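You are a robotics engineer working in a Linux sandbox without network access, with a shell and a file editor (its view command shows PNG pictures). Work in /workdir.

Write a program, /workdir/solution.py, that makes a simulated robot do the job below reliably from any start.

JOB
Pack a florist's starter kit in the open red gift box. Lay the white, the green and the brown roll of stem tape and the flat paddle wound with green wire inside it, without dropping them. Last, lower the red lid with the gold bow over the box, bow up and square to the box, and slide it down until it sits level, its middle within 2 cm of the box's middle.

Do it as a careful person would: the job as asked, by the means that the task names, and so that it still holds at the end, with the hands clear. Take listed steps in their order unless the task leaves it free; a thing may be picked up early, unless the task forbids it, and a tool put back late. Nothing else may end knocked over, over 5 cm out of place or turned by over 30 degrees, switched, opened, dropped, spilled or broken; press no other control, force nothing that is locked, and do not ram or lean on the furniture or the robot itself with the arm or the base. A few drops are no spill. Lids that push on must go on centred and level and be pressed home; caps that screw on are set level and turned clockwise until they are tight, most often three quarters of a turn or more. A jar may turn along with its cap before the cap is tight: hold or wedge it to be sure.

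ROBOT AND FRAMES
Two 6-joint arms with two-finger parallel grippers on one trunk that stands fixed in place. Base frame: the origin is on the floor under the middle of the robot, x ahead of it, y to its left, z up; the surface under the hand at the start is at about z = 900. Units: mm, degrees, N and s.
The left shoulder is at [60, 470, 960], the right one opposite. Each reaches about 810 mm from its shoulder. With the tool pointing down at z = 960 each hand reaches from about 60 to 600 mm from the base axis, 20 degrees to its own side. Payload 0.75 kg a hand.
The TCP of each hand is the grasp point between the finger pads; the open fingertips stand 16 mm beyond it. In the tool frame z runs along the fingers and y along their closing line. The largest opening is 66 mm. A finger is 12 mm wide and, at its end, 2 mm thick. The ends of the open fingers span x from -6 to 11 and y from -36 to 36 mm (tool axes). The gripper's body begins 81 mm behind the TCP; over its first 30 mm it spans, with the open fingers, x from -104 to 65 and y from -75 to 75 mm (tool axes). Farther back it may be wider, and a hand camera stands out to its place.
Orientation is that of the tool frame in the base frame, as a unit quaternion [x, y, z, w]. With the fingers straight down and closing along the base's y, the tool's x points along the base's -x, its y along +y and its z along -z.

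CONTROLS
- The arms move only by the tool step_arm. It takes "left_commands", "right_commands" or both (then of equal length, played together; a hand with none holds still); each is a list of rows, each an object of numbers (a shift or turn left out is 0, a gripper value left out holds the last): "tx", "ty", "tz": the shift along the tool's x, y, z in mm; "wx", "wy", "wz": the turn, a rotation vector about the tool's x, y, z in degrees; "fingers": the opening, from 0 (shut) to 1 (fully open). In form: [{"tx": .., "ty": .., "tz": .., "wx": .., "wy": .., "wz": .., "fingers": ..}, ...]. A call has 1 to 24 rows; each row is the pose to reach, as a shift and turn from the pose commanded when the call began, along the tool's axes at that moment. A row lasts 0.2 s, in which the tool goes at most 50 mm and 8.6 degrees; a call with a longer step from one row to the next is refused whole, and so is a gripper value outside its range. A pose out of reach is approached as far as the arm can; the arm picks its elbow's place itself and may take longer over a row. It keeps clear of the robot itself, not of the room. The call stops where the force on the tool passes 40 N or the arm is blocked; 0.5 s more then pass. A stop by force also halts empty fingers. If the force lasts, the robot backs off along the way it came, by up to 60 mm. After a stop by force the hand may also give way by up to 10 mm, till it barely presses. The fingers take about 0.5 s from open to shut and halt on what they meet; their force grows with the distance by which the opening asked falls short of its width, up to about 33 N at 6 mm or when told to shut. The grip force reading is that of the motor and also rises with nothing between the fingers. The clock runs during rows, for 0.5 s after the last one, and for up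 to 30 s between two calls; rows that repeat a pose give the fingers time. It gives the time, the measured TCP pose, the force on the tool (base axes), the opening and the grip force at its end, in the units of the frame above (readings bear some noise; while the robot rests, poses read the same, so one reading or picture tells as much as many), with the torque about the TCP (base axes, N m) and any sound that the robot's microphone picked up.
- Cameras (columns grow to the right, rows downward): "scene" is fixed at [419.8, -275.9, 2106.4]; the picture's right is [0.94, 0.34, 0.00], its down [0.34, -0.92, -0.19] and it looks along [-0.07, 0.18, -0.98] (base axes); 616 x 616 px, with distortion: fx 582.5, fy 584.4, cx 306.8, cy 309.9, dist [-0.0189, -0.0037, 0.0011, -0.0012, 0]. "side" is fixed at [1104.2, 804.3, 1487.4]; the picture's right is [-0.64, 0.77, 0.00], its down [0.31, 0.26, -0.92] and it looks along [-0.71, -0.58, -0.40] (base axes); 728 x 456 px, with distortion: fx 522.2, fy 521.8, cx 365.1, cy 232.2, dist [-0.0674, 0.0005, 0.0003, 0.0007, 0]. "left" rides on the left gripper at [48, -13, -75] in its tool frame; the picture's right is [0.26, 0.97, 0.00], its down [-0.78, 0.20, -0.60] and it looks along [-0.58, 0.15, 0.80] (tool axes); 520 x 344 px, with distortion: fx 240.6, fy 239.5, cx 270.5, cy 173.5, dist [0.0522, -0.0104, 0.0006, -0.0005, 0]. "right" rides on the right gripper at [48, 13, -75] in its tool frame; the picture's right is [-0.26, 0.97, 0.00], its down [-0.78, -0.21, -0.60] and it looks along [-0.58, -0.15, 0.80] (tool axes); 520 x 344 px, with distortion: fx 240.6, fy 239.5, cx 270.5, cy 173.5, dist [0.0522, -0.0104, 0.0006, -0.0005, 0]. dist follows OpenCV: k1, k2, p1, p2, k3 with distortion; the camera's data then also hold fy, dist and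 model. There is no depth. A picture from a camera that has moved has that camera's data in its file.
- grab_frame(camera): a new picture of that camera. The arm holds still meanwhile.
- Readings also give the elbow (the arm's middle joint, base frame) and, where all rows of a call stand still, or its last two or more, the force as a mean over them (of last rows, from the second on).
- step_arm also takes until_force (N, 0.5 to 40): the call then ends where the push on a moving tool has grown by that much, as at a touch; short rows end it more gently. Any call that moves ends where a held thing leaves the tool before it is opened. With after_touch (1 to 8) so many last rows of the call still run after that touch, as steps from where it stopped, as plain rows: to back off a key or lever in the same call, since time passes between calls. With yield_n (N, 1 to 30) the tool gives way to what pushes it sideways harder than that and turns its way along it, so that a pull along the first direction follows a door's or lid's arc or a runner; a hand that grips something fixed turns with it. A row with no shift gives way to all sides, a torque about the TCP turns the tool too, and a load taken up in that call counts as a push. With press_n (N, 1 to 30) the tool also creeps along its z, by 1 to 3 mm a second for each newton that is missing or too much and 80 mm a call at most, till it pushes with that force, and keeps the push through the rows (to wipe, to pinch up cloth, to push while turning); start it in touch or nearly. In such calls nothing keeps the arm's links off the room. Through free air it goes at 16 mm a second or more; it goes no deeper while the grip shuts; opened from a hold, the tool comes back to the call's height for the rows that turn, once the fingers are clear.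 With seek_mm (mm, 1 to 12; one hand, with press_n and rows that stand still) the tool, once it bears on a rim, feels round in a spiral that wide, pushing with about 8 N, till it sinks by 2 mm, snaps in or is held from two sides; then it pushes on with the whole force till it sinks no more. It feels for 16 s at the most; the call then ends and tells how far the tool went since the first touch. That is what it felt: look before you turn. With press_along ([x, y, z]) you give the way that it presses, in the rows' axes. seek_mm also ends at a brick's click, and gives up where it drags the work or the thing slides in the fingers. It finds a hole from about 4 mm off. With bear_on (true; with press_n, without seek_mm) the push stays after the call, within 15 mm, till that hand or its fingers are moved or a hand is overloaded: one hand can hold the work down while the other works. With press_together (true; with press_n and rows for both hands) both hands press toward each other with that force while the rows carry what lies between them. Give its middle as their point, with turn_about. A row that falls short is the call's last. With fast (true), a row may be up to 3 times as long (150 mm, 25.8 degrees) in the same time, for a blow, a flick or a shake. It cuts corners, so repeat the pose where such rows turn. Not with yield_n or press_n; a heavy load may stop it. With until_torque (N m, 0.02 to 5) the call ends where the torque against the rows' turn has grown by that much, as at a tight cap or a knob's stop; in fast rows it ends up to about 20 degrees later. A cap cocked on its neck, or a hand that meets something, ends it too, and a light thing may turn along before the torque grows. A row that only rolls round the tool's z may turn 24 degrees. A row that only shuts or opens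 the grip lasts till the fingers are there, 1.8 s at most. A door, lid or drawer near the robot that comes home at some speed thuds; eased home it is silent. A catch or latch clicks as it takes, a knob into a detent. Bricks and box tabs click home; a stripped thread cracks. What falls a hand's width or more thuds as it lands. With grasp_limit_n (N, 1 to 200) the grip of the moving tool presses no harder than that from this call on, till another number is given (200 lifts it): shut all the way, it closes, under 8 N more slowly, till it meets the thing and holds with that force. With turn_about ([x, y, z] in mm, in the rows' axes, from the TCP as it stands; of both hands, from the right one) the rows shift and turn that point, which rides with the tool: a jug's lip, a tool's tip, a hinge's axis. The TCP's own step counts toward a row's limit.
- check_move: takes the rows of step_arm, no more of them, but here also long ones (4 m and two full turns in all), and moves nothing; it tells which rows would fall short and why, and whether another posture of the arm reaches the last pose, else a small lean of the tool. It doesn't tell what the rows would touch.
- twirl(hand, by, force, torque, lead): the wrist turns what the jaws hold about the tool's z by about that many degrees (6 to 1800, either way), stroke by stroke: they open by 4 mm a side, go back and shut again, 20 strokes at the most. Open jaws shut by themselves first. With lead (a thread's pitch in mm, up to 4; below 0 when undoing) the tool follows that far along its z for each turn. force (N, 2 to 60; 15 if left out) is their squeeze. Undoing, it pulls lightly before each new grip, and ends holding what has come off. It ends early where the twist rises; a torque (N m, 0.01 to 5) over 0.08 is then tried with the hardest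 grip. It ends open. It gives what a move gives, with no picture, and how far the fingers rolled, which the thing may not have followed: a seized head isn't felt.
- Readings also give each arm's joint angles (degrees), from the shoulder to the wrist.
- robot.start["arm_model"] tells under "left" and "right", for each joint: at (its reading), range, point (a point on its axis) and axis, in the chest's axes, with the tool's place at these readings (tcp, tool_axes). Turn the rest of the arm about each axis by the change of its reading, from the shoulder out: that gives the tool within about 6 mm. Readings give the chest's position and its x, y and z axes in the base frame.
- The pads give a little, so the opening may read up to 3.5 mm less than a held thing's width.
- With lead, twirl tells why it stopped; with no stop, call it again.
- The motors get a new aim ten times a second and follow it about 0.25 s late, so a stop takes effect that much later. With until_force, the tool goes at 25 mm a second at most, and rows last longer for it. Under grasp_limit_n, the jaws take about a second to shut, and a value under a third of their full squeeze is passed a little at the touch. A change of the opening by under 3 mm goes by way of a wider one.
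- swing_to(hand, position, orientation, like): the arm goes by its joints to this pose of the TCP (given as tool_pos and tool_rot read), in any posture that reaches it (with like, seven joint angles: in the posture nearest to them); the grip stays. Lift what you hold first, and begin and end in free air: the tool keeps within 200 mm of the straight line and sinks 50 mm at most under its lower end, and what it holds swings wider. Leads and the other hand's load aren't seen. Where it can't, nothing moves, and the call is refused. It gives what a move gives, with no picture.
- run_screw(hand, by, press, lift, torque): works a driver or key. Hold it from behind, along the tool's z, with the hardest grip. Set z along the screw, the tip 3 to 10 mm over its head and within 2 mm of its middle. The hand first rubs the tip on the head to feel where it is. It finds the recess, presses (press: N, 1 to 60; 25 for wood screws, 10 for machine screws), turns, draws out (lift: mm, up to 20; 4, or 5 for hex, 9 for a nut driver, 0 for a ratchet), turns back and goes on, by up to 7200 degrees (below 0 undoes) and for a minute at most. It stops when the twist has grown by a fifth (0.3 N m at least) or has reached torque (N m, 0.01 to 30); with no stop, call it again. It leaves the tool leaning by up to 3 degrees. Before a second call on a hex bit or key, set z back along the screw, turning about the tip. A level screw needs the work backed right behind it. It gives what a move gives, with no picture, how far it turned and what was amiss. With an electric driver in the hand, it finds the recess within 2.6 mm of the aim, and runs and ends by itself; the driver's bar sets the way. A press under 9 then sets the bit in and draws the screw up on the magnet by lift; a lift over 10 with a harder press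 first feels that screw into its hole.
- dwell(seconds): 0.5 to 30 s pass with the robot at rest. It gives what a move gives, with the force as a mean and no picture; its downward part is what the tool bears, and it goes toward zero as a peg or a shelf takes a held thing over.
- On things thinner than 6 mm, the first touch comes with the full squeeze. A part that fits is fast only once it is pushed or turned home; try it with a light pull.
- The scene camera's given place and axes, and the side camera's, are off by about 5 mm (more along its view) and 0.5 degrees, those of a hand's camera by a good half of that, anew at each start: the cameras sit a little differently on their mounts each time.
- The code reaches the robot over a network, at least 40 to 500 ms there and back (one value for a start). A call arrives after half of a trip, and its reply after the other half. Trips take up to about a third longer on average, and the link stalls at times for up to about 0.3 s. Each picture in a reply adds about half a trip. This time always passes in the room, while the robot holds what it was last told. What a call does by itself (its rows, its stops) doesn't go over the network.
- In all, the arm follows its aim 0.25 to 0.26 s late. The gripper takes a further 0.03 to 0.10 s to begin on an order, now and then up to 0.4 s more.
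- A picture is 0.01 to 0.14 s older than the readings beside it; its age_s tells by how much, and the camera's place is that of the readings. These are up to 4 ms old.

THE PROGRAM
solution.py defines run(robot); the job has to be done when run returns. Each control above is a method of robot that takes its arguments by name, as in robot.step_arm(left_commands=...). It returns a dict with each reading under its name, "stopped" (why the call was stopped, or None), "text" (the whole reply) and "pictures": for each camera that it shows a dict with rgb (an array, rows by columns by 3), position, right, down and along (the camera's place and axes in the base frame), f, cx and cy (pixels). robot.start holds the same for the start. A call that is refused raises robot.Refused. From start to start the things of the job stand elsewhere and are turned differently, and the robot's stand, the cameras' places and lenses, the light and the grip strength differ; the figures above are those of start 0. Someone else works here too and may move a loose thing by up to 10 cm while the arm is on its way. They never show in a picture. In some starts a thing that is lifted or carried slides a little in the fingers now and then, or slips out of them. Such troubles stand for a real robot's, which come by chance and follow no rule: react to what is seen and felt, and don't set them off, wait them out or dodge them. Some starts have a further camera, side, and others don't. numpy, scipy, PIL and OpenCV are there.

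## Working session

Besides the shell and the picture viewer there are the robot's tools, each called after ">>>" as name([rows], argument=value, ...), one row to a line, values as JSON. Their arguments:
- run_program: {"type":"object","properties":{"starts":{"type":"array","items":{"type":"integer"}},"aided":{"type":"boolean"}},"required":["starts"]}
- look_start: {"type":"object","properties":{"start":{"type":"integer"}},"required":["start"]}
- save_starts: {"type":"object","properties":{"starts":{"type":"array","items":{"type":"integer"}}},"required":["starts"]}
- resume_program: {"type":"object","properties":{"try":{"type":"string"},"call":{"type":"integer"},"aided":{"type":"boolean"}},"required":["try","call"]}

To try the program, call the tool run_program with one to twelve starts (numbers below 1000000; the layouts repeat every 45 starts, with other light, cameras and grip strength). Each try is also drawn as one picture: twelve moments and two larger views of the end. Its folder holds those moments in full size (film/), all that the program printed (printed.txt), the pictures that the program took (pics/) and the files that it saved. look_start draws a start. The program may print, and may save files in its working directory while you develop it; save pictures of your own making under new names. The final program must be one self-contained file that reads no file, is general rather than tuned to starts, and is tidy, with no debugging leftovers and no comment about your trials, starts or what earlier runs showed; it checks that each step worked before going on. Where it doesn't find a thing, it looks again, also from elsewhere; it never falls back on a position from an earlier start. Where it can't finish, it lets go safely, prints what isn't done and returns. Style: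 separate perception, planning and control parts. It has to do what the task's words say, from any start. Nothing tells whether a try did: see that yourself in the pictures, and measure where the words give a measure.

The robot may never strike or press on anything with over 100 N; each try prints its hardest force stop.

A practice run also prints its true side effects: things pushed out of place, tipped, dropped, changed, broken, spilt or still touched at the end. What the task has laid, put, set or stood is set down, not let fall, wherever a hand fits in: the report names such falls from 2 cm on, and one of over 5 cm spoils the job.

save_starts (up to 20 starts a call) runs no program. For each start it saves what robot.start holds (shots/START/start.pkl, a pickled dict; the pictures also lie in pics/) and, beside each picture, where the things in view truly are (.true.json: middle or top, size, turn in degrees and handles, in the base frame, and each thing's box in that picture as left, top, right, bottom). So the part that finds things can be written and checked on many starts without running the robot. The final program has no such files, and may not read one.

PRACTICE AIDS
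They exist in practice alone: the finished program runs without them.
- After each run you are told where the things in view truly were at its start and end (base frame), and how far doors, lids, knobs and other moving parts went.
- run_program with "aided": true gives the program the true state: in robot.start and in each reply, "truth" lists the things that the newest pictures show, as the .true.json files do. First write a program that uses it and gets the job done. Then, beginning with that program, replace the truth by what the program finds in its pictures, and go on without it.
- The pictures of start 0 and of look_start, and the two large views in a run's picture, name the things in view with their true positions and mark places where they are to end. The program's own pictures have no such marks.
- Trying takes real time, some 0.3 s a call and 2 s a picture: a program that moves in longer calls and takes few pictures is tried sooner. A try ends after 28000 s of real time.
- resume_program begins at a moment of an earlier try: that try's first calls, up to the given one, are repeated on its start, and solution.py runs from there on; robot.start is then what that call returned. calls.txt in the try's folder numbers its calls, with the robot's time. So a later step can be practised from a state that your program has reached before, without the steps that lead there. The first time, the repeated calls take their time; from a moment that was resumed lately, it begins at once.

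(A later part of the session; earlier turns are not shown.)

View /workdir/v/two.png

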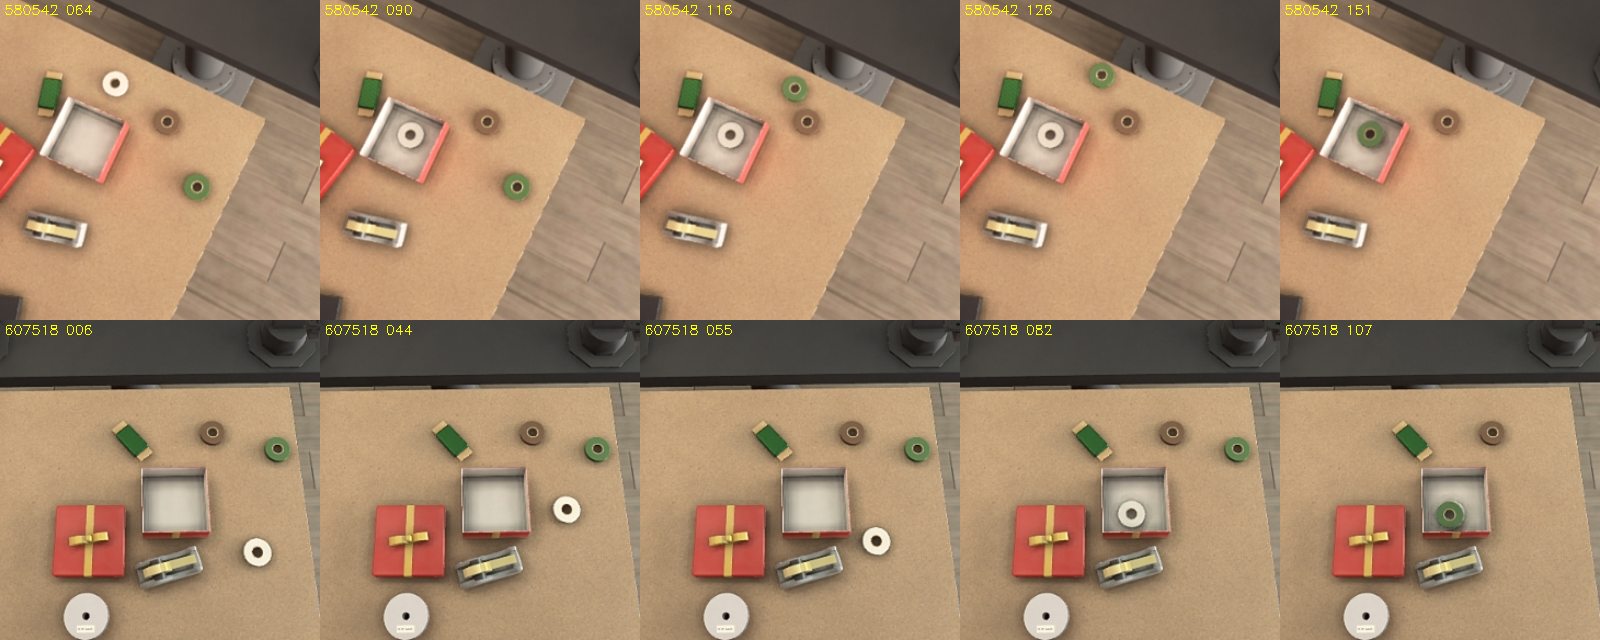

